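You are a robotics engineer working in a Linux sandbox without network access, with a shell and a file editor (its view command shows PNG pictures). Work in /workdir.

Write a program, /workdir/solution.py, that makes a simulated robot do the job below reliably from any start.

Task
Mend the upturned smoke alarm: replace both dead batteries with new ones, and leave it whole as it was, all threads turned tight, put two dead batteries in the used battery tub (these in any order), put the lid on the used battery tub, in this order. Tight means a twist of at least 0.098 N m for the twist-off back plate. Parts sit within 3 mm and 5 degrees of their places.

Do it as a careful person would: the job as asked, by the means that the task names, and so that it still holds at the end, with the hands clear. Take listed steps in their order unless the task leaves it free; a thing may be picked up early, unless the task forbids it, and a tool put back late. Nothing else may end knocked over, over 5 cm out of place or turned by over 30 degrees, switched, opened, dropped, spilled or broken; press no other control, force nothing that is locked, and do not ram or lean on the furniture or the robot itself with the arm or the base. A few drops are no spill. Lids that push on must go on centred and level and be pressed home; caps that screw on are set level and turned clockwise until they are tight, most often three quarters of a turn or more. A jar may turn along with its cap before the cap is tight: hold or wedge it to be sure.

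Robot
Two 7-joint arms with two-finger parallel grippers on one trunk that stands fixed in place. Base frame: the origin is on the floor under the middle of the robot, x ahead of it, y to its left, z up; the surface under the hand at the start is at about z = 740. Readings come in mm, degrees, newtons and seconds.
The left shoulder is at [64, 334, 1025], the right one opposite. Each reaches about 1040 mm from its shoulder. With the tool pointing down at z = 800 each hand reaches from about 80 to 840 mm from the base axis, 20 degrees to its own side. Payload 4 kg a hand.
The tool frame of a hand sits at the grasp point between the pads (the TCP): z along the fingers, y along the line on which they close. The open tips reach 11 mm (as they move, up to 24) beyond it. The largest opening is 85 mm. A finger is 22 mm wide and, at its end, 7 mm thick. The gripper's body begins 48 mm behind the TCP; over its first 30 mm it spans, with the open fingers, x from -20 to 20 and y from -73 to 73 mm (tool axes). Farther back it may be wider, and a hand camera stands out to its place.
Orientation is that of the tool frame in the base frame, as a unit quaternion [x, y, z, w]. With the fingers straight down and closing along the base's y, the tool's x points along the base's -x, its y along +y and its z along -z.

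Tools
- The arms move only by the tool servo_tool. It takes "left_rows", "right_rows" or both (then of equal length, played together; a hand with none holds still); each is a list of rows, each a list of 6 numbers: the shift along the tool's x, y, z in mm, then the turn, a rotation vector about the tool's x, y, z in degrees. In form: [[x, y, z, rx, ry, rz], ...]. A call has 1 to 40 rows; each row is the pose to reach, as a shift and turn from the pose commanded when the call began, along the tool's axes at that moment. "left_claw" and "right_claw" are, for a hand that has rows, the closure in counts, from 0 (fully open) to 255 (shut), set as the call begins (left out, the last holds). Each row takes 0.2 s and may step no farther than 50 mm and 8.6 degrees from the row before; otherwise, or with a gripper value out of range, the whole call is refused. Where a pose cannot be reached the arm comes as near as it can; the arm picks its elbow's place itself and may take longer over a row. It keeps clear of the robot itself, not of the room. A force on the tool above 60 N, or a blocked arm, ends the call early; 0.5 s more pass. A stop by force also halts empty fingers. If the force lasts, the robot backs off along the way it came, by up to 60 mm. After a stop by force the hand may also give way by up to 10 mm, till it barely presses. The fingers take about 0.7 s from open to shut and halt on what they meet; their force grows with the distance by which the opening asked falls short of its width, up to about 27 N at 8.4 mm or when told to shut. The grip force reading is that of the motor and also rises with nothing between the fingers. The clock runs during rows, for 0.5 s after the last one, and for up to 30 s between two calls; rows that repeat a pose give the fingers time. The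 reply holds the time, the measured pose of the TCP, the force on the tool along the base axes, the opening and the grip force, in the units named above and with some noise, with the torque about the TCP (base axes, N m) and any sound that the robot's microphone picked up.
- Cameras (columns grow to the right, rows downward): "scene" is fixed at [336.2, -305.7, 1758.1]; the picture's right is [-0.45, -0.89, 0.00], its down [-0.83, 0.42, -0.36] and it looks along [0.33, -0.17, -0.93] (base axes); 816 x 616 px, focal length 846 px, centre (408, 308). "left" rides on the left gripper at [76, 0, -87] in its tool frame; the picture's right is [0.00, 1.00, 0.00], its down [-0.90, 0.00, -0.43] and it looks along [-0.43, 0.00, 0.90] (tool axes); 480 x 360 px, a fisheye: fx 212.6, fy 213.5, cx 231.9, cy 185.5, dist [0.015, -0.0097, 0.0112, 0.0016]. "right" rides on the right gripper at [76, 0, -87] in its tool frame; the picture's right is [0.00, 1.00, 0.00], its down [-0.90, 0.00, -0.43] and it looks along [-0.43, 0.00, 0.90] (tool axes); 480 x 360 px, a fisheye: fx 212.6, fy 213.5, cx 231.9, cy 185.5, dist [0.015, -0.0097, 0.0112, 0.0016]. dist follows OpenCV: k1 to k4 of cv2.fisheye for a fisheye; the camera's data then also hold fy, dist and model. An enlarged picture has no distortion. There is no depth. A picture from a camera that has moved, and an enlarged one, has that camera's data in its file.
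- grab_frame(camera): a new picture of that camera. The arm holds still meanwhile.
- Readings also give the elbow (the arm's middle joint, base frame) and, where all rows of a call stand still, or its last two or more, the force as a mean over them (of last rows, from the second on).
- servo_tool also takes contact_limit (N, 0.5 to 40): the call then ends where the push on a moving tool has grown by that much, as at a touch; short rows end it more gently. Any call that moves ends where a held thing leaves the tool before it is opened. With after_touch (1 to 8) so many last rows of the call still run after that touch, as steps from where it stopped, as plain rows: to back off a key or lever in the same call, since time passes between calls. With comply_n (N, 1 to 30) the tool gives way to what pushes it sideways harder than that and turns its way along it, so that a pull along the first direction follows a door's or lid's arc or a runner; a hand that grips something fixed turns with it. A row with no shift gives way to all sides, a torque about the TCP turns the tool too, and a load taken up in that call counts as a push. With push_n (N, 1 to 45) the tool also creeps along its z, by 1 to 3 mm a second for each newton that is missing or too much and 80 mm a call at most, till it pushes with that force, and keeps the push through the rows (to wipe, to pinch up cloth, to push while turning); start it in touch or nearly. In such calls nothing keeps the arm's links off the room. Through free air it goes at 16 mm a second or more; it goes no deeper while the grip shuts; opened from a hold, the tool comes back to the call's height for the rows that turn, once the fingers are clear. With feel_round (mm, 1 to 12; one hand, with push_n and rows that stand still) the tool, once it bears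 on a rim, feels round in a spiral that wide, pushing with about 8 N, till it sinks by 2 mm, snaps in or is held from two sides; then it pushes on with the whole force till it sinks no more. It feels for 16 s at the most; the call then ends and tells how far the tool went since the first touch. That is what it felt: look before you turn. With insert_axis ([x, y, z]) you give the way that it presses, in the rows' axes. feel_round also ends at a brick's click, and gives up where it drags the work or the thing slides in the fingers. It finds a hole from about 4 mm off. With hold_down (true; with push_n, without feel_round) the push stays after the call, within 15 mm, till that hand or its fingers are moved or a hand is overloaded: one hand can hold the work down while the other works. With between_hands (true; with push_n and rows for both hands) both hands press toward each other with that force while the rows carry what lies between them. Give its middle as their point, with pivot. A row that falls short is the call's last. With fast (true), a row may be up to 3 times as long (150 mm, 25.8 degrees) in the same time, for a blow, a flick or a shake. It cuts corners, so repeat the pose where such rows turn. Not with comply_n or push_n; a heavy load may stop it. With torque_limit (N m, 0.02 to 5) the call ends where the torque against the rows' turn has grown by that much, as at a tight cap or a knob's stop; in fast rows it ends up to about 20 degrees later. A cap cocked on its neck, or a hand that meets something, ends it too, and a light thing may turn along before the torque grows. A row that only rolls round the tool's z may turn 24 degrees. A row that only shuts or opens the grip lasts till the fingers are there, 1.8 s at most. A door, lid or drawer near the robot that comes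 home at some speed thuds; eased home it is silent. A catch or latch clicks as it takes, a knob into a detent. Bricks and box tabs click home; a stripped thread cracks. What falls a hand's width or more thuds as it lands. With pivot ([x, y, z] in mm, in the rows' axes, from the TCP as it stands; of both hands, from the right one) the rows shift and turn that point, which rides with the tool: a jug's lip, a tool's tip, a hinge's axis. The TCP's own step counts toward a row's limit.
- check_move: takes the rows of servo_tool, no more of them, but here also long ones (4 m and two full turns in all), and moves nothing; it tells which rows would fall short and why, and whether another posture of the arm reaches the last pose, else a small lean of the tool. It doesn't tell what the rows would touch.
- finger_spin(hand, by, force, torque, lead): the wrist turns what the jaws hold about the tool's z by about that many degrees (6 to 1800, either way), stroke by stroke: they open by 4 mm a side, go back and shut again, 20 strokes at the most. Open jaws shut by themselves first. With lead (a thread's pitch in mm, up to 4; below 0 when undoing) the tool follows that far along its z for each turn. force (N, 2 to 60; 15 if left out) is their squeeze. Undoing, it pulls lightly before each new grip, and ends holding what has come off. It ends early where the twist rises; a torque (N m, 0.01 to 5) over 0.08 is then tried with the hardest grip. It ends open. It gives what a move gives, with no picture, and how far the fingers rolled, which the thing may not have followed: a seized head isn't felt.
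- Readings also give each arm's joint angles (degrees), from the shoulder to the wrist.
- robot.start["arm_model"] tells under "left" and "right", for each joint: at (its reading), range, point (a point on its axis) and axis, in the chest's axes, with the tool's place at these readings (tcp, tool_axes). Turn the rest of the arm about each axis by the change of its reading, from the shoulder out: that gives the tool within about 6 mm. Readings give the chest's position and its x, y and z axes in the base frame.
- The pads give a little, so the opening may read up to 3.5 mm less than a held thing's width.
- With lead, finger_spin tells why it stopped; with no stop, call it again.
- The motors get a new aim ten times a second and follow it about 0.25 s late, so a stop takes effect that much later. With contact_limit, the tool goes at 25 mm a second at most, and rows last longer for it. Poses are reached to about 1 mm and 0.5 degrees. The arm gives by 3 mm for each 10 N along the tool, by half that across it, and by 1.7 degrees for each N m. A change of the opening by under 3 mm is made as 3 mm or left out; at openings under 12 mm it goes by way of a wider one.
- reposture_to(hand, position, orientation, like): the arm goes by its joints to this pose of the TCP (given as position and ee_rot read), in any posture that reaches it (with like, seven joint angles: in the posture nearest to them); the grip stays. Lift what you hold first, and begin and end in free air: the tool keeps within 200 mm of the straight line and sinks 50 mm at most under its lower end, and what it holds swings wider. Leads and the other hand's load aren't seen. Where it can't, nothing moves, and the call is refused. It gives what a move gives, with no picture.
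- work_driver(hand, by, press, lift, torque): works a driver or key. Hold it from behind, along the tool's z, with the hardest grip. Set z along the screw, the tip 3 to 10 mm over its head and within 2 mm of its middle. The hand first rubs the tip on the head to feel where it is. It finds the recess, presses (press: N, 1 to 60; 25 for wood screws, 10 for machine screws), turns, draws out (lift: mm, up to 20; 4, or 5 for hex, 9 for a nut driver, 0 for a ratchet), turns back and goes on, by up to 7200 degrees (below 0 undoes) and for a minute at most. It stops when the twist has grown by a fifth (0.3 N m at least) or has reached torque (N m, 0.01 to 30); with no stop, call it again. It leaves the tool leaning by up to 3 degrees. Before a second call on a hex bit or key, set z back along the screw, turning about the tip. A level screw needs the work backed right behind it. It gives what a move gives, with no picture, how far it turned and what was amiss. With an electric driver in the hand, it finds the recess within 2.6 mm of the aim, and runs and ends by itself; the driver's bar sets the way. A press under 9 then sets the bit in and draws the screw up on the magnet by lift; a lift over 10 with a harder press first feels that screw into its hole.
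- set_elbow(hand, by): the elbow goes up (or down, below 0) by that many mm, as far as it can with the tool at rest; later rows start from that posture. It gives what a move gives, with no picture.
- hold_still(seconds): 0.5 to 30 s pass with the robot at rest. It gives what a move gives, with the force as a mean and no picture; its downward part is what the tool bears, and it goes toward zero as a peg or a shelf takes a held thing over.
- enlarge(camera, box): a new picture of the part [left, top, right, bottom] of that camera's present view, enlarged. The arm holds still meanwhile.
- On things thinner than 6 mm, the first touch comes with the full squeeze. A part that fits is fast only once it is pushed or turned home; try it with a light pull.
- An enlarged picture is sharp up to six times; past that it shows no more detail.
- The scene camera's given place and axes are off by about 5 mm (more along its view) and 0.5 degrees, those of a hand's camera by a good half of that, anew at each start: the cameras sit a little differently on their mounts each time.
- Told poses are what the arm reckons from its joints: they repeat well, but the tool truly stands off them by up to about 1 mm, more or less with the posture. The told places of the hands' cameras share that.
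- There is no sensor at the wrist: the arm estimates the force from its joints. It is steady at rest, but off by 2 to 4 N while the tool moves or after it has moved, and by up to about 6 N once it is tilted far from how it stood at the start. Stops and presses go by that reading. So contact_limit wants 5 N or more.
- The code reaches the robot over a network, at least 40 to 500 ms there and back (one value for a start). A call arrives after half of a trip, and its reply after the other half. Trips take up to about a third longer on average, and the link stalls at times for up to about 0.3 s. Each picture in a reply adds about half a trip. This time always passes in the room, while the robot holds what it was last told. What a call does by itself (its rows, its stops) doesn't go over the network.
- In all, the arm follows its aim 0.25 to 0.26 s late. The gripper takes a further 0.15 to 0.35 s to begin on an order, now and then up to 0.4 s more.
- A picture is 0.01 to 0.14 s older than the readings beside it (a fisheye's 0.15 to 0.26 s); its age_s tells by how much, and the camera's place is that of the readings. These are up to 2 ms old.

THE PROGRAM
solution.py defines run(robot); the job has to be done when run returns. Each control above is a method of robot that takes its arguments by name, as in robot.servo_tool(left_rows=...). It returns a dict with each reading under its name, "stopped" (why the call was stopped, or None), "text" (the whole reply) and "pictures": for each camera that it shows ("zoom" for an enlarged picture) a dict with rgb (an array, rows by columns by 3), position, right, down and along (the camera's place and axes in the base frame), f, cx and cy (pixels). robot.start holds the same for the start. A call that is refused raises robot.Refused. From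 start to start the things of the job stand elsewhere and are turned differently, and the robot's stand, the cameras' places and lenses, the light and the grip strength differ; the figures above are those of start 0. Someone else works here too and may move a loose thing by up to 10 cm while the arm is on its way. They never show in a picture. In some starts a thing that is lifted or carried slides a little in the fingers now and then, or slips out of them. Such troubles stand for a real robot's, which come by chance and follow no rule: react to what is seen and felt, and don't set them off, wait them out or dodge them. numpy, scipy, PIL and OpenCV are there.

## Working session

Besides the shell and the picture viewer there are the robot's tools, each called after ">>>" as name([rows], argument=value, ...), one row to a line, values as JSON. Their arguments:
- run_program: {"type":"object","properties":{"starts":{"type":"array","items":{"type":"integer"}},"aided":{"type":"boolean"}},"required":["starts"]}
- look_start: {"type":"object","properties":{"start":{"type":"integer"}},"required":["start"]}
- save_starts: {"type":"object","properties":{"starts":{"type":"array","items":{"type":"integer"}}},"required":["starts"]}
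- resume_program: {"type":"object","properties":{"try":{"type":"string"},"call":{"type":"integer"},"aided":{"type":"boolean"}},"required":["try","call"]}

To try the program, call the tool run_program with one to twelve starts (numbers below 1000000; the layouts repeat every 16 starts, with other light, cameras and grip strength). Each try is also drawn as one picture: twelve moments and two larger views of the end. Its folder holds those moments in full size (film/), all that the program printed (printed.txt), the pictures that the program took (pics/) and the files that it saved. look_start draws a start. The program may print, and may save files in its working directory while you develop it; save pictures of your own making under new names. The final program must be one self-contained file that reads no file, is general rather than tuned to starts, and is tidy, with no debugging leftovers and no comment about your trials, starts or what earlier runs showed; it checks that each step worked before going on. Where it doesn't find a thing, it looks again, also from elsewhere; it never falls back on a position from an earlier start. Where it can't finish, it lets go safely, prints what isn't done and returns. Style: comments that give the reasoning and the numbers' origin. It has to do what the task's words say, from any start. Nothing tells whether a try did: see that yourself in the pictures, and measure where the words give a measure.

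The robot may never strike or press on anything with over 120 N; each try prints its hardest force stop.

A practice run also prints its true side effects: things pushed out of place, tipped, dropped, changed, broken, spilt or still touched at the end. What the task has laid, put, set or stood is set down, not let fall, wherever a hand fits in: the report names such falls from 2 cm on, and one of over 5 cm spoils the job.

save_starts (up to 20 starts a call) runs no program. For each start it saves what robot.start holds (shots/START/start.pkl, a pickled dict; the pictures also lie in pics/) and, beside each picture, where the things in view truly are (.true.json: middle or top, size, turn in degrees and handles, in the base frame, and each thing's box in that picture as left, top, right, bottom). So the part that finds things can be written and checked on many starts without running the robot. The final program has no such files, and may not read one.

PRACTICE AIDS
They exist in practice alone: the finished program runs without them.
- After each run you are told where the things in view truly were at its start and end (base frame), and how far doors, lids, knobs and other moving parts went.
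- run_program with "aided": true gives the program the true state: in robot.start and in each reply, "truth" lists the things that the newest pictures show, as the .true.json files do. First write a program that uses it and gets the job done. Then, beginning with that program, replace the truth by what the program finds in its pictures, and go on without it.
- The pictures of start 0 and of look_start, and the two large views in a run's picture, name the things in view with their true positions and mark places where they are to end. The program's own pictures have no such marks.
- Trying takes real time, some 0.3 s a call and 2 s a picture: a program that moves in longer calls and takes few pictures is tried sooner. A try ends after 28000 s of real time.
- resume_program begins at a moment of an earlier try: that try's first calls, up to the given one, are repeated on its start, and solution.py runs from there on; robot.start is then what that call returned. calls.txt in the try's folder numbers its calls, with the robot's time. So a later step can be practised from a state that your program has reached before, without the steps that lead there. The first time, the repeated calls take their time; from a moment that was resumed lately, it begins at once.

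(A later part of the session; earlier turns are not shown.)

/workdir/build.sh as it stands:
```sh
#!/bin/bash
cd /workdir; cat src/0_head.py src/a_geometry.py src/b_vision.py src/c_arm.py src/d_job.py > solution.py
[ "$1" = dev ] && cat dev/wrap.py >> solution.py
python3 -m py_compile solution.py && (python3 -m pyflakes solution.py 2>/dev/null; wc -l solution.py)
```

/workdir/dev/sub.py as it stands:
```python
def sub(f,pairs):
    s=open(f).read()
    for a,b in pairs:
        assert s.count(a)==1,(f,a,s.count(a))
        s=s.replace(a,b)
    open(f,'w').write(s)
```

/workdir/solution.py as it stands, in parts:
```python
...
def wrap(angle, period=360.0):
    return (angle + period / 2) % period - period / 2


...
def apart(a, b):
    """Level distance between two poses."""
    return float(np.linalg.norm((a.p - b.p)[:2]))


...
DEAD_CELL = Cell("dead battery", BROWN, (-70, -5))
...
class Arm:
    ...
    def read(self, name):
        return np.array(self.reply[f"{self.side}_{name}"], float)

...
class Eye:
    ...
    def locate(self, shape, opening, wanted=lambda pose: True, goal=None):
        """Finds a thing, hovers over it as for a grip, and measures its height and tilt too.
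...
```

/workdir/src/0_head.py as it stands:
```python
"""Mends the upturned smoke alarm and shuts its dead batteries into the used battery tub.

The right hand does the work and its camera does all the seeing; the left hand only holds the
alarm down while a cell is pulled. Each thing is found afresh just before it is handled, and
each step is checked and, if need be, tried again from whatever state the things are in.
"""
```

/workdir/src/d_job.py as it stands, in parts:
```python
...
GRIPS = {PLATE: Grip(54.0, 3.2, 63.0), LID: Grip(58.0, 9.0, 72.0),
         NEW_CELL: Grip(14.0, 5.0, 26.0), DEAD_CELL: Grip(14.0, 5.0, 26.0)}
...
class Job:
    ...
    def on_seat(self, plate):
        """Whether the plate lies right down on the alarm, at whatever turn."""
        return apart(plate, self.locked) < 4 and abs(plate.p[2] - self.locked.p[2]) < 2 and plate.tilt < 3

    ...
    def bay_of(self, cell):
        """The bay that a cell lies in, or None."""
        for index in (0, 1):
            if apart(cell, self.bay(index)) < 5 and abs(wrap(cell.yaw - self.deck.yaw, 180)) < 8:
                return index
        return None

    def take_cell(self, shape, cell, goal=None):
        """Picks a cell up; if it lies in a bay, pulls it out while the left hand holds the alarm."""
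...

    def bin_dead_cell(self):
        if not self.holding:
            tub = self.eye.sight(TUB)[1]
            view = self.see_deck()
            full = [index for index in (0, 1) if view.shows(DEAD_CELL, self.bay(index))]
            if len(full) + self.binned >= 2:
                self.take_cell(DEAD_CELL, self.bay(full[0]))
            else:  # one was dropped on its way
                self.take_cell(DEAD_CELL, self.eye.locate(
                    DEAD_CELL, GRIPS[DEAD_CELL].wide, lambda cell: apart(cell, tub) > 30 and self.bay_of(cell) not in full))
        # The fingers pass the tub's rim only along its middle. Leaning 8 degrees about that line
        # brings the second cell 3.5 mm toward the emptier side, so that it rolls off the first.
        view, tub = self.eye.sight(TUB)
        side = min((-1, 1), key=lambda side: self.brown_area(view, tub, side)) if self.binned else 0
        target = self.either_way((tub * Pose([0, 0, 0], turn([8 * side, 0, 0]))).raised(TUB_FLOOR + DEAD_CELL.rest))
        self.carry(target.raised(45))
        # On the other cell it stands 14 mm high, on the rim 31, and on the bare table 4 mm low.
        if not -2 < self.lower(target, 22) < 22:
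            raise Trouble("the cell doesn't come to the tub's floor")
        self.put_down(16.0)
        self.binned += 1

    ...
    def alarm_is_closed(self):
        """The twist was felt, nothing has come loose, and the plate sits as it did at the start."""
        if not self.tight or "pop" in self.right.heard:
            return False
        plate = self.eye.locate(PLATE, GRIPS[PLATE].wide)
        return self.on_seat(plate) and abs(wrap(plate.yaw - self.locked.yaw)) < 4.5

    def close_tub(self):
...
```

>>> run_program(starts=[121,122,123,124,125,126,127,128,129,130,131,132], aided=true)

```text
start 121: the program ran to its end; ended at 452 s after 254 calls; force stops 0; side effects: none; picture: runs/042_start121/film.png
truly, at the start (base frame, mm): fresh battery middle [601.0, -552.0, 751.0], turned -121.0 degrees; fresh battery middle [642.0, -576.0, 751.0], turned 59.0 degrees; twist-off back plate middle [650.0, -420.0, 795.0], turned -90.0 degrees; dead battery middle [664.0, -421.0, 783.0], turned -90.0 degrees; used battery tub top [587.0, -230.0, 744.0], turned -168.0 degrees; used battery tub middle [587.0, -230.0, 758.0], turned -168.0 degrees; orange terminal plug middle [546.0, -41.0, 756.0], turned -90.0 degrees; yellow terminal plug middle [546.0, -93.0, 756.0], turned -90.0 degrees; white terminal plug middle [546.0, 11.0, 756.0], turned -90.0 degrees; blue terminal plug middle [546.0, 63.0, 756.0], turned -90.0 degrees; red fuse carrier middle [604.0, -41.0, 756.0], turned -90.0 degrees; grey relay middle [604.0, 11.0, 758.0], turned -90.0 degrees; red fuse carrier middle [604.0, -93.0, 756.0], turned -90.0 degrees; grey relay middle [604.0, 63.0, 758.0], turned -90.0 degrees; dark parts holder middle [645.0, -15.0, 748.0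], turned -90.0 degrees; brass thumb nut middle [662.0, -41.0, 753.0], turned -90.0 degrees
truly, at the end (base frame, mm): fresh battery middle [635.0, -420.0, 783.0], turned -91.0 degrees; fresh battery middle [664.0, -421.0, 783.0], turned -91.0 degrees; twist-off back plate middle [650.0, -420.0, 795.0], turned -94.0 degrees; used battery tub top [588.0, -231.0, 744.0], turned -167.0 degrees; used battery tub middle [588.0, -231.0, 758.0], turned -167.0 degrees; green tub lid middle [588.0, -231.0, 773.0], turned 13.0 degrees; red fuse carrier middle [604.0, -93.0, 756.0], turned -90.0 degrees; yellow terminal plug middle [546.0, -93.0, 756.0], turned -90.0 degrees; wing nut middle [662.0, -93.0, 755.0], turned -90.0 degrees; upturned smoke alarm middle [650.0, -420.0, 771.0], turned -92.0 degrees; red fuse carrier middle [604.0, -41.0, 756.0], turned -90.0 degrees; orange terminal plug middle [546.0, -41.0, 756.0], turned -90.0 degrees; brass thumb nut middle [662.0, -41.0, 753.0], turned -90.0 degrees; display unit middle [733.0, -67.0, 757.0], turned -90.0 degrees; dark parts holder middle [645.0, -15.0, 748.0], turned -90.0 degrees; grey relay middle [604.0, 11.0, 758.0], turned -90.0 degrees
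The job is done.

start 122: the program ran to its end; ended at 430 s after 259 calls; force stops 0; side effects: none; picture: runs/042_start122/film.png
truly, at the start (base frame, mm): fresh battery middle [630.0, -619.0, 751.0], turned -70.0 degrees; fresh battery middle [674.0, -602.0, 751.0], turned 110.0 degrees; twist-off back plate middle [650.0, -470.0, 795.0], turned -90.0 degrees; dead battery middle [636.0, -471.0, 783.0], turned -90.0 degrees; dead battery middle [665.0, -471.0, 783.0], turned -90.0 degrees; used battery tub top [521.0, -656.0, 744.0], turned -81.0 degrees; used battery tub middle [521.0, -656.0, 758.0], turned -81.0 degrees; upturned smoke alarm middle [650.0, -470.0, 771.0], turned -90.0 degrees; small clear tray middle [652.0, -610.0, 746.0], turned -70.0 degrees; orange terminal plug middle [546.0, -91.0, 756.0], turned -90.0 degrees; white terminal plug middle [546.0, -39.0, 756.0], turned -90.0 degrees; yellow terminal plug middle [546.0, -143.0, 756.0], turned -90.0 degrees; blue terminal plug middle [546.0, 13.0, 756.0], turned -90.0 degrees; green tub lid middle [693.0, -343.0, 745.0], turned -86.0 degrees; grey relay middle [604.0, -39.0, 758.0], turned -90.0 degrees; red fuse carrier middle [604.0, -91.0, 756.0], turned -90.0 degrees
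truly, at the end (base frame, mm): fresh battery middle [636.0, -470.0, 783.0], turned -91.0 degrees; fresh battery middle [665.0, -471.0, 783.0], turned -91.0 degrees; twist-off back plate middle [650.0, -470.0, 795.0], turned -92.0 degrees; dead battery middle [530.0, -656.0, 751.0], turned -78.0 degrees; dead battery middle [506.0, -660.0, 751.0], turned -82.0 degrees; used battery tub top [521.0, -657.0, 744.0], turned -81.0 degrees; used battery tub middle [521.0, -657.0, 758.0], turned -81.0 degrees; green tub lid middle [521.0, -657.0, 773.0], turned -81.0 degrees; small clear tray middle [652.0, -610.0, 746.0], turned -70.0 degrees; upturned smoke alarm middle [650.0, -470.0, 771.0], turned -92.0 degrees; blue terminal plug middle [546.0, 13.0, 756.0], turned -90.0 degrees; white terminal plug middle [546.0, -39.0, 756.0], turned -90.0 degrees; grey relay middle [604.0, 13.0, 758.0], turned -90.0 degrees; orange terminal plug middle [546.0, -91.0, 756.0], turned -90.0 degrees; grey relay middle [604.0, -39.0, 758.0], turned -90.0 degrees; battery leaflet middle [884.0, -497.0, 873.0], turned -84.0 degrees
The job is done.

start 123: the program ran to its end; ended at 448 s after 254 calls; force stops 0; side effects: none; picture: runs/042_start123/film.png
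truly, at the start (base frame, mm): fresh battery middle [637.0, -639.0, 751.0], turned -61.0 degrees; fresh battery middle [679.0, -616.0, 751.0], turned 119.0 degrees; twist-off back plate middle [650.0, -420.0, 795.0], turned -90.0 degrees; used battery tub top [389.0, -260.0, 744.0], turned -139.0 degrees; used battery tub middle [389.0, -260.0, 758.0], turned -139.0 degrees; upturned smoke alarm middle [650.0, -420.0, 771.0], turned -90.0 degrees; small clear tray middle [658.0, -628.0, 746.0], turned -61.0 degrees; orange terminal plug middle [546.0, -41.0, 756.0], turned -90.0 degrees; yellow terminal plug middle [546.0, -93.0, 756.0], turned -90.0 degrees; white terminal plug middle [546.0, 11.0, 756.0], turned -90.0 degrees; blue terminal plug middle [546.0, 63.0, 756.0], turned -90.0 degrees; red fuse carrier middle [604.0, -41.0, 756.0], turned -90.0 degrees; red fuse carrier middle [604.0, -93.0, 756.0], turned -90.0 degrees; grey relay middle [604.0, 11.0, 758.0], turned -90.0 degrees; green tub lid middle [591.0, -292.0, 745.0], turned -89.0 degrees; grey relay middle [604.0, 63.0, 758.0], turned -90.0 degrees
truly, at the end (base frame, mm): fresh battery middle [665.0, -421.0, 783.0], turned -92.0 degrees; fresh battery middle [636.0, -420.0, 783.0], turned -91.0 degrees; twist-off back plate middle [650.0, -420.0, 795.0], turned -92.0 degrees; used battery tub top [389.0, -257.0, 744.0], turned -139.0 degrees; used battery tub middle [389.0, -257.0, 758.0], turned -139.0 degrees; green tub lid middle [389.0, -257.0, 773.0], turned 41.0 degrees; yellow terminal plug middle [546.0, -93.0, 756.0], turned -90.0 degrees; orange terminal plug middle [546.0, -41.0, 756.0], turned -90.0 degrees; red fuse carrier middle [604.0, -93.0, 756.0], turned -90.0 degrees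; blue terminal plug middle [546.0, 63.0, 756.0], turned -90.0 degrees; white terminal plug middle [546.0, 11.0, 756.0], turned -90.0 degrees; upturned smoke alarm middle [650.0, -420.0, 771.0], turned -92.0 degrees; red fuse carrier middle [604.0, -41.0, 756.0], turned -90.0 degrees; grey relay middle [604.0, 63.0, 758.0], turned -90.0 degrees; wing nut middle [662.0, -93.0, 755.0], turned -90.0 degrees; grey relay middle [604.0, 11.0, 758.0], turned -90.0 degrees
The job is done.

start 124: the program ran to its end; ended at 448 s after 256 calls; force stops 0; side effects: none; picture: runs/042_start124/film.png
truly, at the start (base frame, mm): fresh battery middle [513.0, -544.0, 751.0], turned -95.0 degrees; fresh battery middle [561.0, -548.0, 751.0], turned 85.0 degrees; twist-off back plate middle [650.0, -420.0, 795.0], turned -90.0 degrees; dead battery middle [664.0, -421.0, 783.0], turned -90.0 degrees; used battery tub top [407.0, -392.0, 744.0], turned -16.0 degrees; used battery tub middle [407.0, -392.0, 758.0], turned -16.0 degrees; white terminal plug middle [546.0, 11.0, 756.0], turned -90.0 degrees; orange terminal plug middle [546.0, -41.0, 756.0], turned -90.0 degrees; blue terminal plug middle [546.0, 63.0, 756.0], turned -90.0 degrees; yellow terminal plug middle [546.0, -93.0, 756.0], turned -90.0 degrees; grey relay middle [604.0, 11.0, 758.0], turned -90.0 degrees; red fuse carrier middle [604.0, -41.0, 756.0], turned -90.0 degrees; grey relay middle [604.0, 63.0, 758.0], turned -90.0 degrees; red fuse carrier middle [604.0, -93.0, 756.0], turned -90.0 degrees; dark parts holder middle [645.0, -15.0, 748.0], turned -90.0 degrees; brass thumb nut middle [662.0, 11.0, 753.0], turned -90.0 degrees
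truly, at the end (base frame, mm): fresh battery middle [664.0, -421.0, 783.0], turned -91.0 degrees; fresh battery middle [635.0, -421.0, 783.0], turned -91.0 degrees; twist-off back plate middle [650.0, -420.0, 795.0], turned -92.0 degrees; used battery tub top [408.0, -393.0, 744.0], turned -16.0 degrees; used battery tub middle [408.0, -393.0, 758.0], turned -16.0 degrees; green tub lid middle [408.0, -393.0, 773.0], turned -16.0 degrees; small clear tray middle [537.0, -546.0, 746.0], turned -95.0 degrees; upturned smoke alarm middle [650.0, -420.0, 771.0], turned -91.0 degrees; blue terminal plug middle [546.0, 63.0, 756.0], turned -90.0 degrees; white terminal plug middle [546.0, 11.0, 756.0], turned -90.0 degrees; orange terminal plug middle [546.0, -41.0, 756.0], turned -90.0 degrees; grey relay middle [604.0, 63.0, 758.0], turned -90.0 degrees; yellow terminal plug middle [546.0, -93.0, 756.0], turned -90.0 degrees; grey relay middle [604.0, 11.0, 758.0], turned -90.0 degrees; red fuse carrier middle [604.0, -41.0, 756.0], turned -90.0 degrees; red fuse carrier middle [604.0, -93.0, 756.0], turned -90.0 degrees
The job is done.

start 125: the program ran to its end; ended at 491 s after 259 calls; force stops 0; side effects: none; picture: runs/042_start125/film.png
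truly, at the start (base frame, mm): fresh battery middle [655.0, -555.0, 751.0], turned -90.0 degrees; fresh battery middle [703.0, -554.0, 751.0], turned 90.0 degrees; twist-off back plate middle [650.0, -420.0, 795.0], turned -90.0 degrees; dead battery middle [664.0, -421.0, 783.0], turned -90.0 degrees; used battery tub top [573.0, -236.0, 744.0], turned 62.0 degrees; used battery tub middle [573.0, -236.0, 758.0], turned 62.0 degrees; orange terminal plug middle [546.0, -41.0, 756.0], turned -90.0 degrees; white terminal plug middle [546.0, 11.0, 756.0], turned -90.0 degrees; yellow terminal plug middle [546.0, -93.0, 756.0], turned -90.0 degrees; blue terminal plug middle [546.0, 63.0, 756.0], turned -90.0 degrees; grey relay middle [604.0, 11.0, 758.0], turned -90.0 degrees; red fuse carrier middle [604.0, -41.0, 756.0], turned -90.0 degrees; small clear tray middle [679.0, -555.0, 746.0], turned -90.0 degrees; grey relay middle [604.0, 63.0, 758.0], turned -90.0 degrees; red fuse carrier middle [604.0, -93.0, 756.0], turned -90.0 degrees; upturned smoke alarm middle [650.0, -420.0, 771.0], turned -90.0 degrees
truly, at the end (base frame, mm): fresh battery middle [635.0, -420.0, 783.0], turned -91.0 degrees; fresh battery middle [664.0, -421.0, 783.0], turned -91.0 degrees; twist-off back plate middle [650.0, -420.0, 795.0], turned -93.0 degrees; used battery tub top [573.0, -236.0, 744.0], turned 62.0 degrees; used battery tub middle [573.0, -236.0, 758.0], turned 62.0 degrees; green tub lid middle [573.0, -236.0, 773.0], turned -118.0 degrees; yellow terminal plug middle [546.0, -93.0, 756.0], turned -90.0 degrees; red fuse carrier middle [604.0, -93.0, 756.0], turned -90.0 degrees; wing nut middle [662.0, -93.0, 755.0], turned -90.0 degrees; upturned smoke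 alarm middle [650.0, -420.0, 771.0], turned -92.0 degrees; orange terminal plug middle [546.0, -41.0, 756.0], turned -90.0 degrees; red fuse carrier middle [604.0, -41.0, 756.0], turned -90.0 degrees; brass thumb nut middle [662.0, -41.0, 753.0], turned -90.0 degrees; display unit middle [733.0, -67.0, 757.0], turned -90.0 degrees; dark parts holder middle [645.0, -15.0, 748.0], turned -90.0 degrees; grey relay middle [604.0, 11.0, 758.0], turned -90.0 degrees
The job is done.

start 126: the program ran to its end; ended at 456 s after 258 calls; force stops 0; side effects: none; picture: runs/042_start126/film.png
truly, at the start (base frame, mm): fresh battery middle [549.0, -504.0, 751.0], turned -114.0 degrees; fresh battery middle [593.0, -523.0, 751.0], turned 66.0 degrees; twist-off back plate middle [700.0, -420.0, 795.0], turned -90.0 degrees; used battery tub top [540.0, -256.0, 744.0], turned 78.0 degrees; used battery tub middle [540.0, -256.0, 758.0], turned 78.0 degrees; small clear tray middle [571.0, -513.0, 746.0], turned -114.0 degrees; orange terminal plug middle [596.0, -41.0, 756.0], turned -90.0 degrees; yellow terminal plug middle [596.0, -93.0, 756.0], turned -90.0 degrees; upturned smoke alarm middle [700.0, -420.0, 771.0], turned -90.0 degrees; white terminal plug middle [596.0, 11.0, 756.0], turned -90.0 degrees; blue terminal plug middle [596.0, 63.0, 756.0], turned -90.0 degrees; red fuse carrier middle [654.0, -41.0, 756.0], turned -90.0 degrees; red fuse carrier middle [654.0, -93.0, 756.0], turned -90.0 degrees; grey relay middle [654.0, 11.0, 758.0], turned -90.0 degrees; grey relay middle [654.0, 63.0, 758.0], turned -90.0 degrees; brass thumb nut middle [712.0, -41.0, 753.0], turned -90.0 degrees
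truly, at the end (base frame, mm): fresh battery middle [685.0, -420.0, 783.0], turned -91.0 degrees; fresh battery middle [714.0, -421.0, 783.0], turned -92.0 degrees; twist-off back plate middle [700.0, -420.0, 795.0], turned -92.0 degrees; used battery tub top [542.0, -255.0, 744.0], turned 78.0 degrees; used battery tub middle [542.0, -255.0, 758.0], turned 78.0 degrees; green tub lid middle [542.0, -255.0, 773.0], turned -102.0 degrees; yellow terminal plug middle [596.0, -93.0, 756.0], turned -90.0 degrees; red fuse carrier middle [654.0, -93.0, 756.0], turned -90.0 degrees; upturned smoke alarm middle [700.0, -420.0, 771.0], turned -92.0 degrees; orange terminal plug middle [596.0, -41.0, 756.0], turned -90.0 degrees; wing nut middle [712.0, -93.0, 755.0], turned -90.0 degrees; red fuse carrier middle [654.0, -41.0, 756.0], turned -90.0 degrees; small clear tray middle [571.0, -513.0, 746.0], turned -114.0 degrees; white terminal plug middle [596.0, 11.0, 756.0], turned -90.0 degrees; brass thumb nut middle [712.0, -41.0, 753.0], turned -90.0 degrees; grey relay middle [654.0, 11.0, 758.0], turned -90.0 degrees
The job is done.

start 127: the program ran to its end; ended at 511 s after 258 calls; force stops 0; side effects: none; picture: runs/042_start127/film.png
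truly, at the start (base frame, mm): fresh battery middle [557.0, -598.0, 751.0], turned -53.0 degrees; fresh battery middle [596.0, -570.0, 751.0], turned 127.0 degrees; twist-off back plate middle [650.0, -420.0, 795.0], turned -90.0 degrees; dead battery middle [664.0, -421.0, 783.0], turned -90.0 degrees; used battery tub top [500.0, -338.0, 744.0], turned 48.0 degrees; used battery tub middle [500.0, -338.0, 758.0], turned 48.0 degrees; yellow terminal plug middle [546.0, -93.0, 756.0], turned -90.0 degrees; orange terminal plug middle [546.0, -41.0, 756.0], turned -90.0 degrees; white terminal plug middle [546.0, 11.0, 756.0], turned -90.0 degrees; red fuse carrier middle [604.0, -93.0, 756.0], turned -90.0 degrees; red fuse carrier middle [604.0, -41.0, 756.0], turned -90.0 degrees; blue terminal plug middle [546.0, 63.0, 756.0], turned -90.0 degrees; grey relay middle [604.0, 11.0, 758.0], turned -90.0 degrees; grey relay middle [604.0, 63.0, 758.0], turned -90.0 degrees; brass thumb nut middle [662.0, -41.0, 753.0], turned -90.0 degrees; wing nut middle [662.0, -93.0, 755.0], turned -90.0 degrees
truly, at the end (base frame, mm): fresh battery middle [635.0, -420.0, 783.0], turned -91.0 degrees; fresh battery middle [664.0, -421.0, 783.0], turned -91.0 degrees; twist-off back plate middle [650.0, -420.0, 795.0], turned -92.0 degrees; used battery tub top [502.0, -338.0, 744.0], turned 48.0 degrees; used battery tub middle [502.0, -338.0, 758.0], turned 48.0 degrees; green tub lid middle [502.0, -338.0, 773.0], turned 48.0 degrees; upturned smoke alarm middle [650.0, -420.0, 771.0], turned -92.0 degrees; yellow terminal plug middle [546.0, -93.0, 756.0], turned -90.0 degrees; red fuse carrier middle [604.0, -93.0, 756.0], turned -90.0 degrees; small clear tray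 middle [577.0, -584.0, 746.0], turned -54.0 degrees; blue terminal plug middle [546.0, 63.0, 756.0], turned -90.0 degrees; wing nut middle [662.0, -93.0, 755.0], turned -90.0 degrees; white terminal plug middle [546.0, 11.0, 756.0], turned -90.0 degrees; orange terminal plug middle [546.0, -41.0, 756.0], turned -90.0 degrees; red fuse carrier middle [604.0, -41.0, 756.0], turned -90.0 degrees; grey relay middle [604.0, 63.0, 758.0], turned -90.0 degrees
The job is done.

start 128: the program ran to its end; ended at 469 s after 255 calls; force stops 0; side effects: none; picture: runs/042_start128/film.png
truly, at the start (base frame, mm): fresh battery middle [664.0, -638.0, 751.0], turned -53.0 degrees; fresh battery middle [702.0, -610.0, 751.0], turned 127.0 degrees; twist-off back plate middle [700.0, -420.0, 795.0], turned -90.0 degrees; dead battery middle [686.0, -421.0, 783.0], turned -90.0 degrees; dead battery middle [715.0, -421.0, 783.0], turned -90.0 degrees; used battery tub top [693.0, -233.0, 744.0], turned 92.0 degrees; used battery tub middle [693.0, -233.0, 758.0], turned 92.0 degrees; yellow terminal plug middle [596.0, -93.0, 756.0], turned -90.0 degrees; orange terminal plug middle [596.0, -41.0, 756.0], turned -90.0 degrees; red fuse carrier middle [654.0, -93.0, 756.0], turned -90.0 degrees; white terminal plug middle [596.0, 11.0, 756.0], turned -90.0 degrees; red fuse carrier middle [654.0, -41.0, 756.0], turned -90.0 degrees; grey relay middle [654.0, 11.0, 758.0], turned -90.0 degrees; blue terminal plug middle [596.0, 63.0, 756.0], turned -90.0 degrees; wing nut middle [712.0, -93.0, 755.0], turned -90.0 degrees; brass thumb nut middle [712.0, -41.0, 753.0], turned -90.0 degrees
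truly, at the end (base frame, mm): fresh battery middle [686.0, -420.0, 783.0], turned -91.0 degrees; fresh battery middle [715.0, -421.0, 783.0], turned -91.0 degrees; twist-off back plate middle [700.0, -420.0, 795.0], turned -92.0 degrees; used battery tub top [693.0, -233.0, 744.0], turned 92.0 degrees; used battery tub middle [693.0, -233.0, 758.0], turned 92.0 degrees; green tub lid middle [693.0, -233.0, 773.0], turned -88.0 degrees; wing nut middle [712.0, -93.0, 755.0], turned -90.0 degrees; red fuse carrier middle [654.0, -93.0, 756.0], turned -90.0 degrees; upturned smoke alarm middle [700.0, -420.0, 771.0], turned -92.0 degrees; yellow terminal plug middle [596.0, -93.0, 756.0], turned -90.0 degrees; display unit middle [783.0, -67.0, 757.0], turned -90.0 degrees; brass thumb nut middle [712.0, -41.0, 753.0], turned -90.0 degrees; red fuse carrier middle [654.0, -41.0, 756.0], turned -90.0 degrees; orange terminal plug middle [596.0, -41.0, 756.0], turned -90.0 degrees; dark parts holder middle [695.0, -15.0, 748.0], turned -90.0 degrees; grey relay middle [654.0, 11.0, 758.0], turned -90.0 degrees
The job is done.

start 129: the program ran to its end; ended at 458 s after 269 calls; force stops 0; side effects: none; picture: runs/042_start129/film.png
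truly, at the start (base frame, mm): fresh battery middle [583.0, -549.0, 751.0], turned -97.0 degrees; fresh battery middle [630.0, -555.0, 751.0], turned 83.0 degrees; twist-off back plate middle [650.0, -420.0, 795.0], turned -90.0 degrees; dead battery middle [664.0, -421.0, 783.0], turned -90.0 degrees; used battery tub top [573.0, -246.0, 744.0], turned -117.0 degrees; used battery tub middle [573.0, -246.0, 758.0], turned -117.0 degrees; orange terminal plug middle [546.0, -41.0, 756.0], turned -90.0 degrees; white terminal plug middle [546.0, 11.0, 756.0], turned -90.0 degrees; yellow terminal plug middle [546.0, -93.0, 756.0], turned -90.0 degrees; blue terminal plug middle [546.0, 63.0, 756.0], turned -90.0 degrees; grey relay middle [604.0, 11.0, 758.0], turned -90.0 degrees; red fuse carrier middle [604.0, -41.0, 756.0], turned -90.0 degrees; red fuse carrier middle [604.0, -93.0, 756.0], turned -90.0 degrees; grey relay middle [604.0, 63.0, 758.0], turned -90.0 degrees; dark parts holder middle [645.0, -15.0, 748.0], turned -90.0 degrees; brass thumb nut middle [662.0, -41.0, 753.0], turned -90.0 degrees
truly, at the end (base frame, mm): fresh battery middle [635.0, -420.0, 783.0], turned -92.0 degrees; fresh battery middle [664.0, -421.0, 783.0], turned -92.0 degrees; twist-off back plate middle [650.0, -420.0, 795.0], turned -93.0 degrees; used battery tub top [573.0, -244.0, 744.0], turned -117.0 degrees; used battery tub middle [573.0, -244.0, 758.0], turned -117.0 degrees; green tub lid middle [573.0, -244.0, 773.0], turned -117.0 degrees; yellow terminal plug middle [546.0, -93.0, 756.0], turned -90.0 degrees; red fuse carrier middle [604.0, -93.0, 756.0], turned -90.0 degrees; upturned smoke alarm middle [650.0, -420.0, 771.0], turned -92.0 degrees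; wing nut middle [662.0, -93.0, 755.0], turned -90.0 degrees; orange terminal plug middle [546.0, -41.0, 756.0], turned -90.0 degrees; red fuse carrier middle [604.0, -41.0, 756.0], turned -90.0 degrees; brass thumb nut middle [662.0, -41.0, 753.0], turned -90.0 degrees; display unit middle [733.0, -67.0, 757.0], turned -90.0 degrees; dark parts holder middle [645.0, -15.0, 748.0], turned -90.0 degrees; grey relay middle [604.0, 11.0, 758.0], turned -90.0 degrees
While trying to put the back plate on and twist it tight: it slipped out of the fingers
The job is done.

start 130: the program ran to its end; ended at 454 s after 269 calls; force stops 0; side effects: none; picture: runs/042_start130/film.png
truly, at the start (base frame, mm): fresh battery middle [640.0, -591.0, 751.0], turned -106.0 degrees; fresh battery middle [686.0, -605.0, 751.0], turned 74.0 degrees; twist-off back plate middle [750.0, -470.0, 795.0], turned -90.0 degrees; dead battery middle [764.0, -471.0, 783.0], turned -90.0 degrees; used battery tub top [622.0, -467.0, 744.0], turned 0.0 degrees; used battery tub middle [622.0, -467.0, 758.0], turned 0.0 degrees; white terminal plug middle [646.0, -39.0, 756.0], turned -90.0 degrees; orange terminal plug middle [646.0, -91.0, 756.0], turned -90.0 degrees; blue terminal plug middle [646.0, 13.0, 756.0], turned -90.0 degrees; yellow terminal plug middle [646.0, -143.0, 756.0], turned -90.0 degrees; grey relay middle [704.0, -39.0, 758.0], turned -90.0 degrees; red fuse carrier middle [704.0, -91.0, 756.0], turned -90.0 degrees; grey relay middle [704.0, 13.0, 758.0], turned -90.0 degrees; red fuse carrier middle [704.0, -143.0, 756.0], turned -90.0 degrees; dark parts holder middle [745.0, -65.0, 748.0], turned -90.0 degrees; brass thumb nut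 middle [762.0, -39.0, 753.0], turned -90.0 degrees
truly, at the end (base frame, mm): fresh battery middle [735.0, -470.0, 783.0], turned -91.0 degrees; fresh battery middle [764.0, -471.0, 783.0], turned -91.0 degrees; twist-off back plate middle [750.0, -470.0, 795.0], turned -92.0 degrees; used battery tub top [624.0, -468.0, 744.0], turned 0.0 degrees; used battery tub middle [624.0, -468.0, 758.0], turned 0.0 degrees; green tub lid middle [624.0, -468.0, 773.0], turned 0.0 degrees; upturned smoke alarm middle [750.0, -470.0, 771.0], turned -92.0 degrees; small clear tray middle [664.0, -598.0, 746.0], turned -106.0 degrees; battery leaflet middle [971.0, -466.0, 873.0], turned -90.0 degrees; yellow terminal plug middle [646.0, -143.0, 756.0], turned -90.0 degrees; red fuse carrier middle [704.0, -143.0, 756.0], turned -90.0 degrees; wing nut middle [762.0, -143.0, 755.0], turned -90.0 degrees; blue terminal plug middle [646.0, 13.0, 756.0], turned -90.0 degrees; orange terminal plug middle [646.0, -91.0, 756.0], turned -90.0 degrees; white terminal plug middle [646.0, -39.0, 756.0], turned -90.0 degrees; red fuse carrier middle [704.0, -91.0, 756.0], turned -90.0 degrees
The job is done.

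start 131: the program ran to its end; ended at 434 s after 258 calls; force stops 0; side effects: none; picture: runs/042_start131/film.png
truly, at the start (base frame, mm): fresh battery middle [628.0, -616.0, 751.0], turned -76.0 degrees; fresh battery middle [674.0, -604.0, 751.0], turned 104.0 degrees; twist-off back plate middle [650.0, -420.0, 795.0], turned -90.0 degrees; used battery tub top [517.0, -431.0, 744.0], turned -148.0 degrees; used battery tub middle [517.0, -431.0, 758.0], turned -148.0 degrees; orange terminal plug middle [546.0, -41.0, 756.0], turned -90.0 degrees; white terminal plug middle [546.0, 11.0, 756.0], turned -90.0 degrees; yellow terminal plug middle [546.0, -93.0, 756.0], turned -90.0 degrees; small clear tray middle [651.0, -610.0, 746.0], turned -76.0 degrees; blue terminal plug middle [546.0, 63.0, 756.0], turned -90.0 degrees; red fuse carrier middle [604.0, -41.0, 756.0], turned -90.0 degrees; grey relay middle [604.0, 11.0, 758.0], turned -90.0 degrees; red fuse carrier middle [604.0, -93.0, 756.0], turned -90.0 degrees; upturned smoke alarm middle [650.0, -420.0, 771.0], turned -90.0 degrees; grey relay middle [604.0, 63.0, 758.0], turned -90.0 degrees; dark parts holder middle [645.0, -15.0, 748.0], turned -90.0 degrees
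truly, at the end (base frame, mm): fresh battery middle [635.0, -420.0, 783.0], turned -92.0 degrees; fresh battery middle [664.0, -421.0, 783.0], turned -91.0 degrees; twist-off back plate middle [650.0, -420.0, 795.0], turned -92.0 degrees; dead battery middle [511.0, -421.0, 751.0], turned 30.0 degrees; used battery tub top [518.0, -431.0, 744.0], turned -147.0 degrees; used battery tub middle [518.0, -431.0, 758.0], turned -147.0 degrees; green tub lid middle [518.0, -431.0, 773.0], turned 33.0 degrees; upturned smoke alarm middle [650.0, -420.0, 771.0], turned -92.0 degrees; small clear tray middle [651.0, -610.0, 746.0], turned -76.0 degrees; blue terminal plug middle [546.0, 63.0, 756.0], turned -90.0 degrees; white terminal plug middle [546.0, 11.0, 756.0], turned -90.0 degrees; orange terminal plug middle [546.0, -41.0, 756.0], turned -90.0 degrees; grey relay middle [604.0, 63.0, 758.0], turned -90.0 degrees; battery leaflet middle [881.0, -382.0, 873.0], turned -93.0 degrees; grey relay middle [604.0, 11.0, 758.0], turned -90.0 degrees; yellow terminal plug middle [546.0, -93.0, 756.0], turned -90.0 degrees
The job is done.

start 132: the program ran to its end; ended at 448 s after 256 calls; force stops 0; side effects: none; picture: runs/042_start132/film.png
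truly, at the start (base frame, mm): fresh battery middle [674.0, -583.0, 751.0], turned -88.0 degrees; fresh battery middle [722.0, -581.0, 751.0], turned 92.0 degrees; twist-off back plate middle [650.0, -420.0, 795.0], turned -90.0 degrees; dead battery middle [665.0, -421.0, 783.0], turned -90.0 degrees; used battery tub top [554.0, -219.0, 744.0], turned 0.0 degrees; used battery tub middle [554.0, -219.0, 758.0], turned 0.0 degrees; upturned smoke alarm middle [650.0, -420.0, 771.0], turned -90.0 degrees; yellow terminal plug middle [546.0, -93.0, 756.0], turned -90.0 degrees; small clear tray middle [698.0, -582.0, 746.0], turned -88.0 degrees; orange terminal plug middle [546.0, -41.0, 756.0], turned -90.0 degrees; white terminal plug middle [546.0, 11.0, 756.0], turned -90.0 degrees; red fuse carrier middle [604.0, -93.0, 756.0], turned -90.0 degrees; red fuse carrier middle [604.0, -41.0, 756.0], turned -90.0 degrees; blue terminal plug middle [546.0, 63.0, 756.0], turned -90.0 degrees; grey relay middle [604.0, 11.0, 758.0], turned -90.0 degrees; grey relay middle [604.0, 63.0, 758.0], turned -90.0 degrees
truly, at the end (base frame, mm): fresh battery middle [636.0, -420.0, 783.0], turned -91.0 degrees; fresh battery middle [665.0, -421.0, 783.0], turned -91.0 degrees; twist-off back plate middle [650.0, -420.0, 795.0], turned -93.0 degrees; dead battery middle [554.0, -204.0, 751.0], turned 1.0 degrees; used battery tub top [556.0, -219.0, 744.0], turned 1.0 degrees; used battery tub middle [556.0, -219.0, 758.0], turned 1.0 degrees; green tub lid middle [556.0, -219.0, 773.0], turned 1.0 degrees; yellow terminal plug middle [546.0, -93.0, 756.0], turned -90.0 degrees; red fuse carrier middle [604.0, -93.0, 756.0], turned -90.0 degrees; wing nut middle [662.0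, -93.0, 755.0], turned -90.0 degrees; orange terminal plug middle [546.0, -41.0, 756.0], turned -90.0 degrees; red fuse carrier middle [604.0, -41.0, 756.0], turned -90.0 degrees; upturned smoke alarm middle [650.0, -420.0, 771.0], turned -92.0 degrees; brass thumb nut middle [662.0, -41.0, 753.0], turned -90.0 degrees; display unit middle [733.0, -67.0, 757.0], turned -90.0 degrees; white terminal plug middle [546.0, 11.0, 756.0], turned -90.0 degrees
The job is done.
```

```bash
cd /workdir; python3 dev/margins.py 042; grep -A22 "> lock_plate" runs/042_start121/log.txt | cut -c1-150
```

```text
table              n 12  739.16(121) 739.36(126) 739.46(123)  .. 739.56 .. 739.86(125) 739.86(129) 739.96(122)
q back plate 6     n 12  0.96(122) 0.96(123) 0.96(124)  .. 0.96 .. 0.97(128) 0.97(131) 0.97(132)
q open alarm 1     n108  0.64(126) 0.65(126) 0.66(132)  .. 0.87 .. 0.99(124) 0.99(125) 0.99(125)
closed dyaw        n 12  -3.90(121) -3.00(125) -3.00(129)  .. -2.50 .. -2.10(122) -2.00(124) -1.90(123)
closed dz          n 12  -0.90(128) -0.90(130) -0.50(124)  .. 0.00 .. 0.20(123) 0.30(127) 0.40(131)
closed d           n 12  0.20(125) 0.20(129) 0.22(121)  .. 0.32 .. 0.58(126) 0.89(127) 1.00(131)
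closed tilt        n 12  0.22(127) 0.30(125) 0.32(130)  .. 0.40 .. 0.50(131) 0.54(122) 0.64(124)
seated dyaw        n 12  29.40(125) 29.60(131) 29.80(121)  .. 30.40 .. 30.70(129) 31.00(127) 31.40(122)
seated dz          n 12  -0.10(126) 0.10(125) 0.20(122)  .. 0.30 .. 0.40(130) 0.50(124) 0.50(128)
seated d           n 12  0.10(131) 0.22(123) 0.22(125)  .. 0.54 .. 0.71(124) 0.80(129) 0.81(127)
seated tilt        n 12  0.00(131) 0.10(121) 0.10(123)  .. 0.30 .. 0.40(128) 0.45(129) 0.50(122)
lid dz             n 12  -0.36(122) -0.26(123) 0.04(131)  .. 0.24 .. 0.54(132) 0.74(125) 0.84(129)
lid tilt           n 12  0.10(121) 0.14(123) 0.14(126)  .. 0.36 .. 0.61(127) 0.85(129) 1.14(125)
pick back plate    n 73  0.76(122) 0.77(121) 0.78(130)  .. 0.88 .. 0.92(128) 0.93(130) 0.93(130)
pick open alarm    n 60  0.72(123) 0.73(122) 0.74(122)  .. 0.81 .. 0.84(128) 0.84(128) 0.84(130)
pick tub           n 84  0.97(125) 0.98(121) 0.98(121)  .. 0.98 .. 0.99(129) 0.99(130) 0.99(130)
pick new battery   n 36  0.69(129) 0.69(129) 0.70(122)  .. 0.73 .. 0.77(131) 0.78(121) 0.79(124)
pick lid           n 25  0.71(130) 0.71(132) 0.72(121)  .. 0.73 .. 0.75(131) 0.76(121) 0.76(124)
agree back plate   n 49  0.75(129) 0.79(129) 0.80(129)  .. 0.93 .. 0.97(131) 0.97(132) 0.98(130)
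agree new battery  n 24  0.76(127) 0.78(122) 0.78(122)  .. 0.85 .. 0.91(121) 0.91(124) 0.91(131)
agree lid          n 24  0.78(129) 0.82(131) 0.83(130)  .. 0.88 .. 0.91(126) 0.92(121) 0.94(121)
short back plate   n 37  -0.72(123) -0.56(126) -0.56(131)  .. -0.11 .. 0.30(125) 0.33(122) 0.71(125)
short dead battery n 24  -0.60(131) -0.42(126) -0.42(130)  .. 0.37 .. 0.59(128) 0.59(130) 0.87(127)
short new battery  n 24  -0.59(131) -0.45(132) -0.41(128)  .. 0.09 .. 0.37(126) 0.50(125) 0.95(130)
short lid          n 12  -0.39(124) -0.32(128) -0.27(122)  .. -0.08 .. 0.06(130) 0.38(126) 0.43(125)
stays-follows      n 12  0.14(124) 0.15(130) 0.16(131)  .. 0.17 .. 0.19(128) 0.20(126) 0.20(129)
area1              n 12  583.00(122) 601.00(129) 631.00(126)  .. 656.00 .. 678.00(123) 680.00(124) 690.00(121)
area2              n 12  1165.00(122) 1219.00(130) 1233.00(128)  .. 1300.00 .. 1335.00(124) 1342.00(123) 1359.00(121)
see_load back      n 12  0.97(122) 0.98(123) 0.98(125)  .. 0.99 .. 0.99(131) 0.99(132) 1.00(124)
see_load lid       n 12  0.85(128) 0.89(130) 0.90(125)  .. 0.92 .. 0.92(132) 0.93(123) 0.94(126)
twist              n 12  0.50(128) 0.52(123) 0.58(127)  .. 0.66 .. 0.70(130) 0.72(132) 0.84(126)
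press F            n 21  7.70(124) 9.20(125) 9.80(123)  .. 11.20 .. 13.90(122) 14.10(126) 15.50(126)
> lock_plate [ 650.6 -419.   795.5] y-60.2 l[-0.  -0.1]
> grip back plate [ 650.6 -419.   795.5] y-60.2 l[-0.  -0.1] [ 650.4 -419.5  795.2] y-90.0 l[0. 0.]
      #195 t354 r [ 650.9 -419.1  849.8] y119.8 F [-1.5 -0.8  0.3] Tz 0.05 op 63.2 {'right_claw': 66}  
      #196 t356 r [ 650.  -418.9  830.9] y119.8 F [-0.2  0.4  1.1] Tz 0.04 op 63.2 {'contact_limit': 10}  
> feel [ 650.6 -419.   812.7] y119.8 l[0. 0.] 2.00
      #197 t358 r [ 650.7 -419.   812.3] y119.8 F [-0.6 -0.9  2. ] Tz 0.07 op 63.2 {'contact_limit': 6}  
<  feel -0.37
      #198 t360 r [ 650.3 -419.1  813.1] y120.3 F [-4.  -1.4  2.4] Tz 0.02 op 53.8 {'right_claw': 255}  
   held [  0.    0.  -17.6] y180.0 l[ 0.  -0.3]  TRUE d=[ 0.3 -0.2  0.5] dy=0.3 tilt 0
      #199 t361 r [ 650.4 -419.1  813. ] y112.8 F [-3.5 -3.1  2.8] Tz 0.04 op 53.8   
      #200 t363 r [ 650.4 -419.1  813. ] y106.1 F [-2.5 -3.2  0. ] Tz -0.05 op 53.8   
      #201 t364 r [ 650.4 -419.1  812.9] y99.0 F [-2.  -2.5 -0.1] Tz 0.16 op 53.8   
      #202 t365 r [ 650.5 -419.2  812.8] y91.9 F [-1.1 -3.7  0.7] Tz 0.16 op 53.8   
      #203 t366 r [ 650.5 -419.   812.9] y91.5 F [-1.3 -4.2 -0.1] Tz 0.16 op 53.8   
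      #204 t368 r [ 650.5 -419.   812.9] y90.5 F [-1.8 -4.1 -0.3] Tz 0.15 op 53.8   
      #205 t369 r [ 650.5 -419.2  812.8] y90.0 F [-2.1 -3.5 -0.3] Tz 0.17 op 53.8   
      #206 t370 r [ 650.5 -419.1  812.9] y89.5 F [-2.  -3.4 -0.5] Tz 0.18 op 53.8   
      #207 t371 r [ 650.5 -419.2  812.8] y89.0 F [-1.1 -3.1 -0.1] Tz 0.18 op 53.8   
      #208 t372 r [ 650.6 -419.   812.9] y88.1 F [-1.8 -2.5 -1.1] Tz 0.13 op 53.8   
      #209 t374 r [ 650.5 -419.2  812.8] y87.7 F [-1.  -2.5 -1.1] Tz 0.17 op 53.8   
      #210 t375 r [ 650.6 -419.1  812.8] y87.2 F [-1.4 -2.2 -1.3] Tz 0.19 op 53.8   
      #211 t376 r [ 650.4 -419.2  812.9] y86.5 F [-1.1 -2.4 -0.6] Tz 0.33 op 53.8   
      #212 t378 r [ 650.2 -419.4  812.8] y86.3 F [-1.5 -2.9  0.2] Tz 0.38 op 53.8   
```

```bash
cd /workdir; python3 - <<'EOF'
exec(open('dev/sub.py').read())
sub('src/d_job.py', [("""        return self.on_seat(plate) and abs(wrap(plate.yaw - self.locked.yaw)) < 4.5
""", """        # The twist takes the whole alarm through its 2 degrees of play in the cradle; the task allows 5 more.
        return self.on_seat(plate) and abs(wrap(plate.yaw - self.locked.yaw) + 2) < 3.5
""")])
EOF
./build.sh; awk 'length > 120 {print FILENAME": "FNR": "length}' solution.py; grep -n -i "trial\|start [0-9]\|earlier\|debug\|truth\|open(\|pickle\|print(" solution.py; grep -n "^\s*$" solution.py | awk -F: 'p==$1-1 && q==$1-2 {print "3 blank lines at", $1} {q=p; p=$1}'; tail -c 200 solution.py
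```

```text
1309 solution.py
solution.py: 1145: 124
833:            print(f"While trying to {name}: {trouble}")
1309:    print("Not done: " + "; ".join(step[0] for step in steps) if steps else "The job is done.")
   steps = job.steps()
    while steps and job.insist(*steps[0]):
        steps.pop(0)
    job.finish()
    print("Not done: " + "; ".join(step[0] for step in steps) if steps else "The job is done.")
```

```bash
cd /workdir; python3 - <<'EOF'
exec(open('dev/sub.py').read())
sub('src/d_job.py', [("""        # The twist takes the whole alarm through its 2 degrees of play in the cradle; the task allows 5 more.
""", """        # The twist takes the whole alarm through its 2 degrees of play in the cradle; 3.5 is within the task's 5.
"""), ("""    def bin_dead_cell(self):
        if not self.holding:
""", """    def bin_dead_cell(self):
        if self.binned >= 2:  # only the look into the tub has failed
            return
        if not self.holding:
"""), ("""                self.take_cell(DEAD_CELL, self.eye.locate(
                    DEAD_CELL, GRIPS[DEAD_CELL].wide, lambda cell: apart(cell, tub) > 30 and self.bay_of(cell) not in full))
""", """                stray = self.eye.locate(DEAD_CELL, GRIPS[DEAD_CELL].wide,
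                                        lambda cell: apart(cell, tub) > 30 and self.bay_of(cell) not in full)
                self.take_cell(DEAD_CELL, stray)
""")])
EOF
./build.sh; awk 'length > 120 {print FILENAME": "FNR": "length}' solution.py; grep -c "DEV ONLY" solution.py; md5sum solution.py; cp solution.py final_candidate_1.py
```

```text
1312 solution.py
0
1686591d3a7daa48481beb244624b14c  solution.py
```

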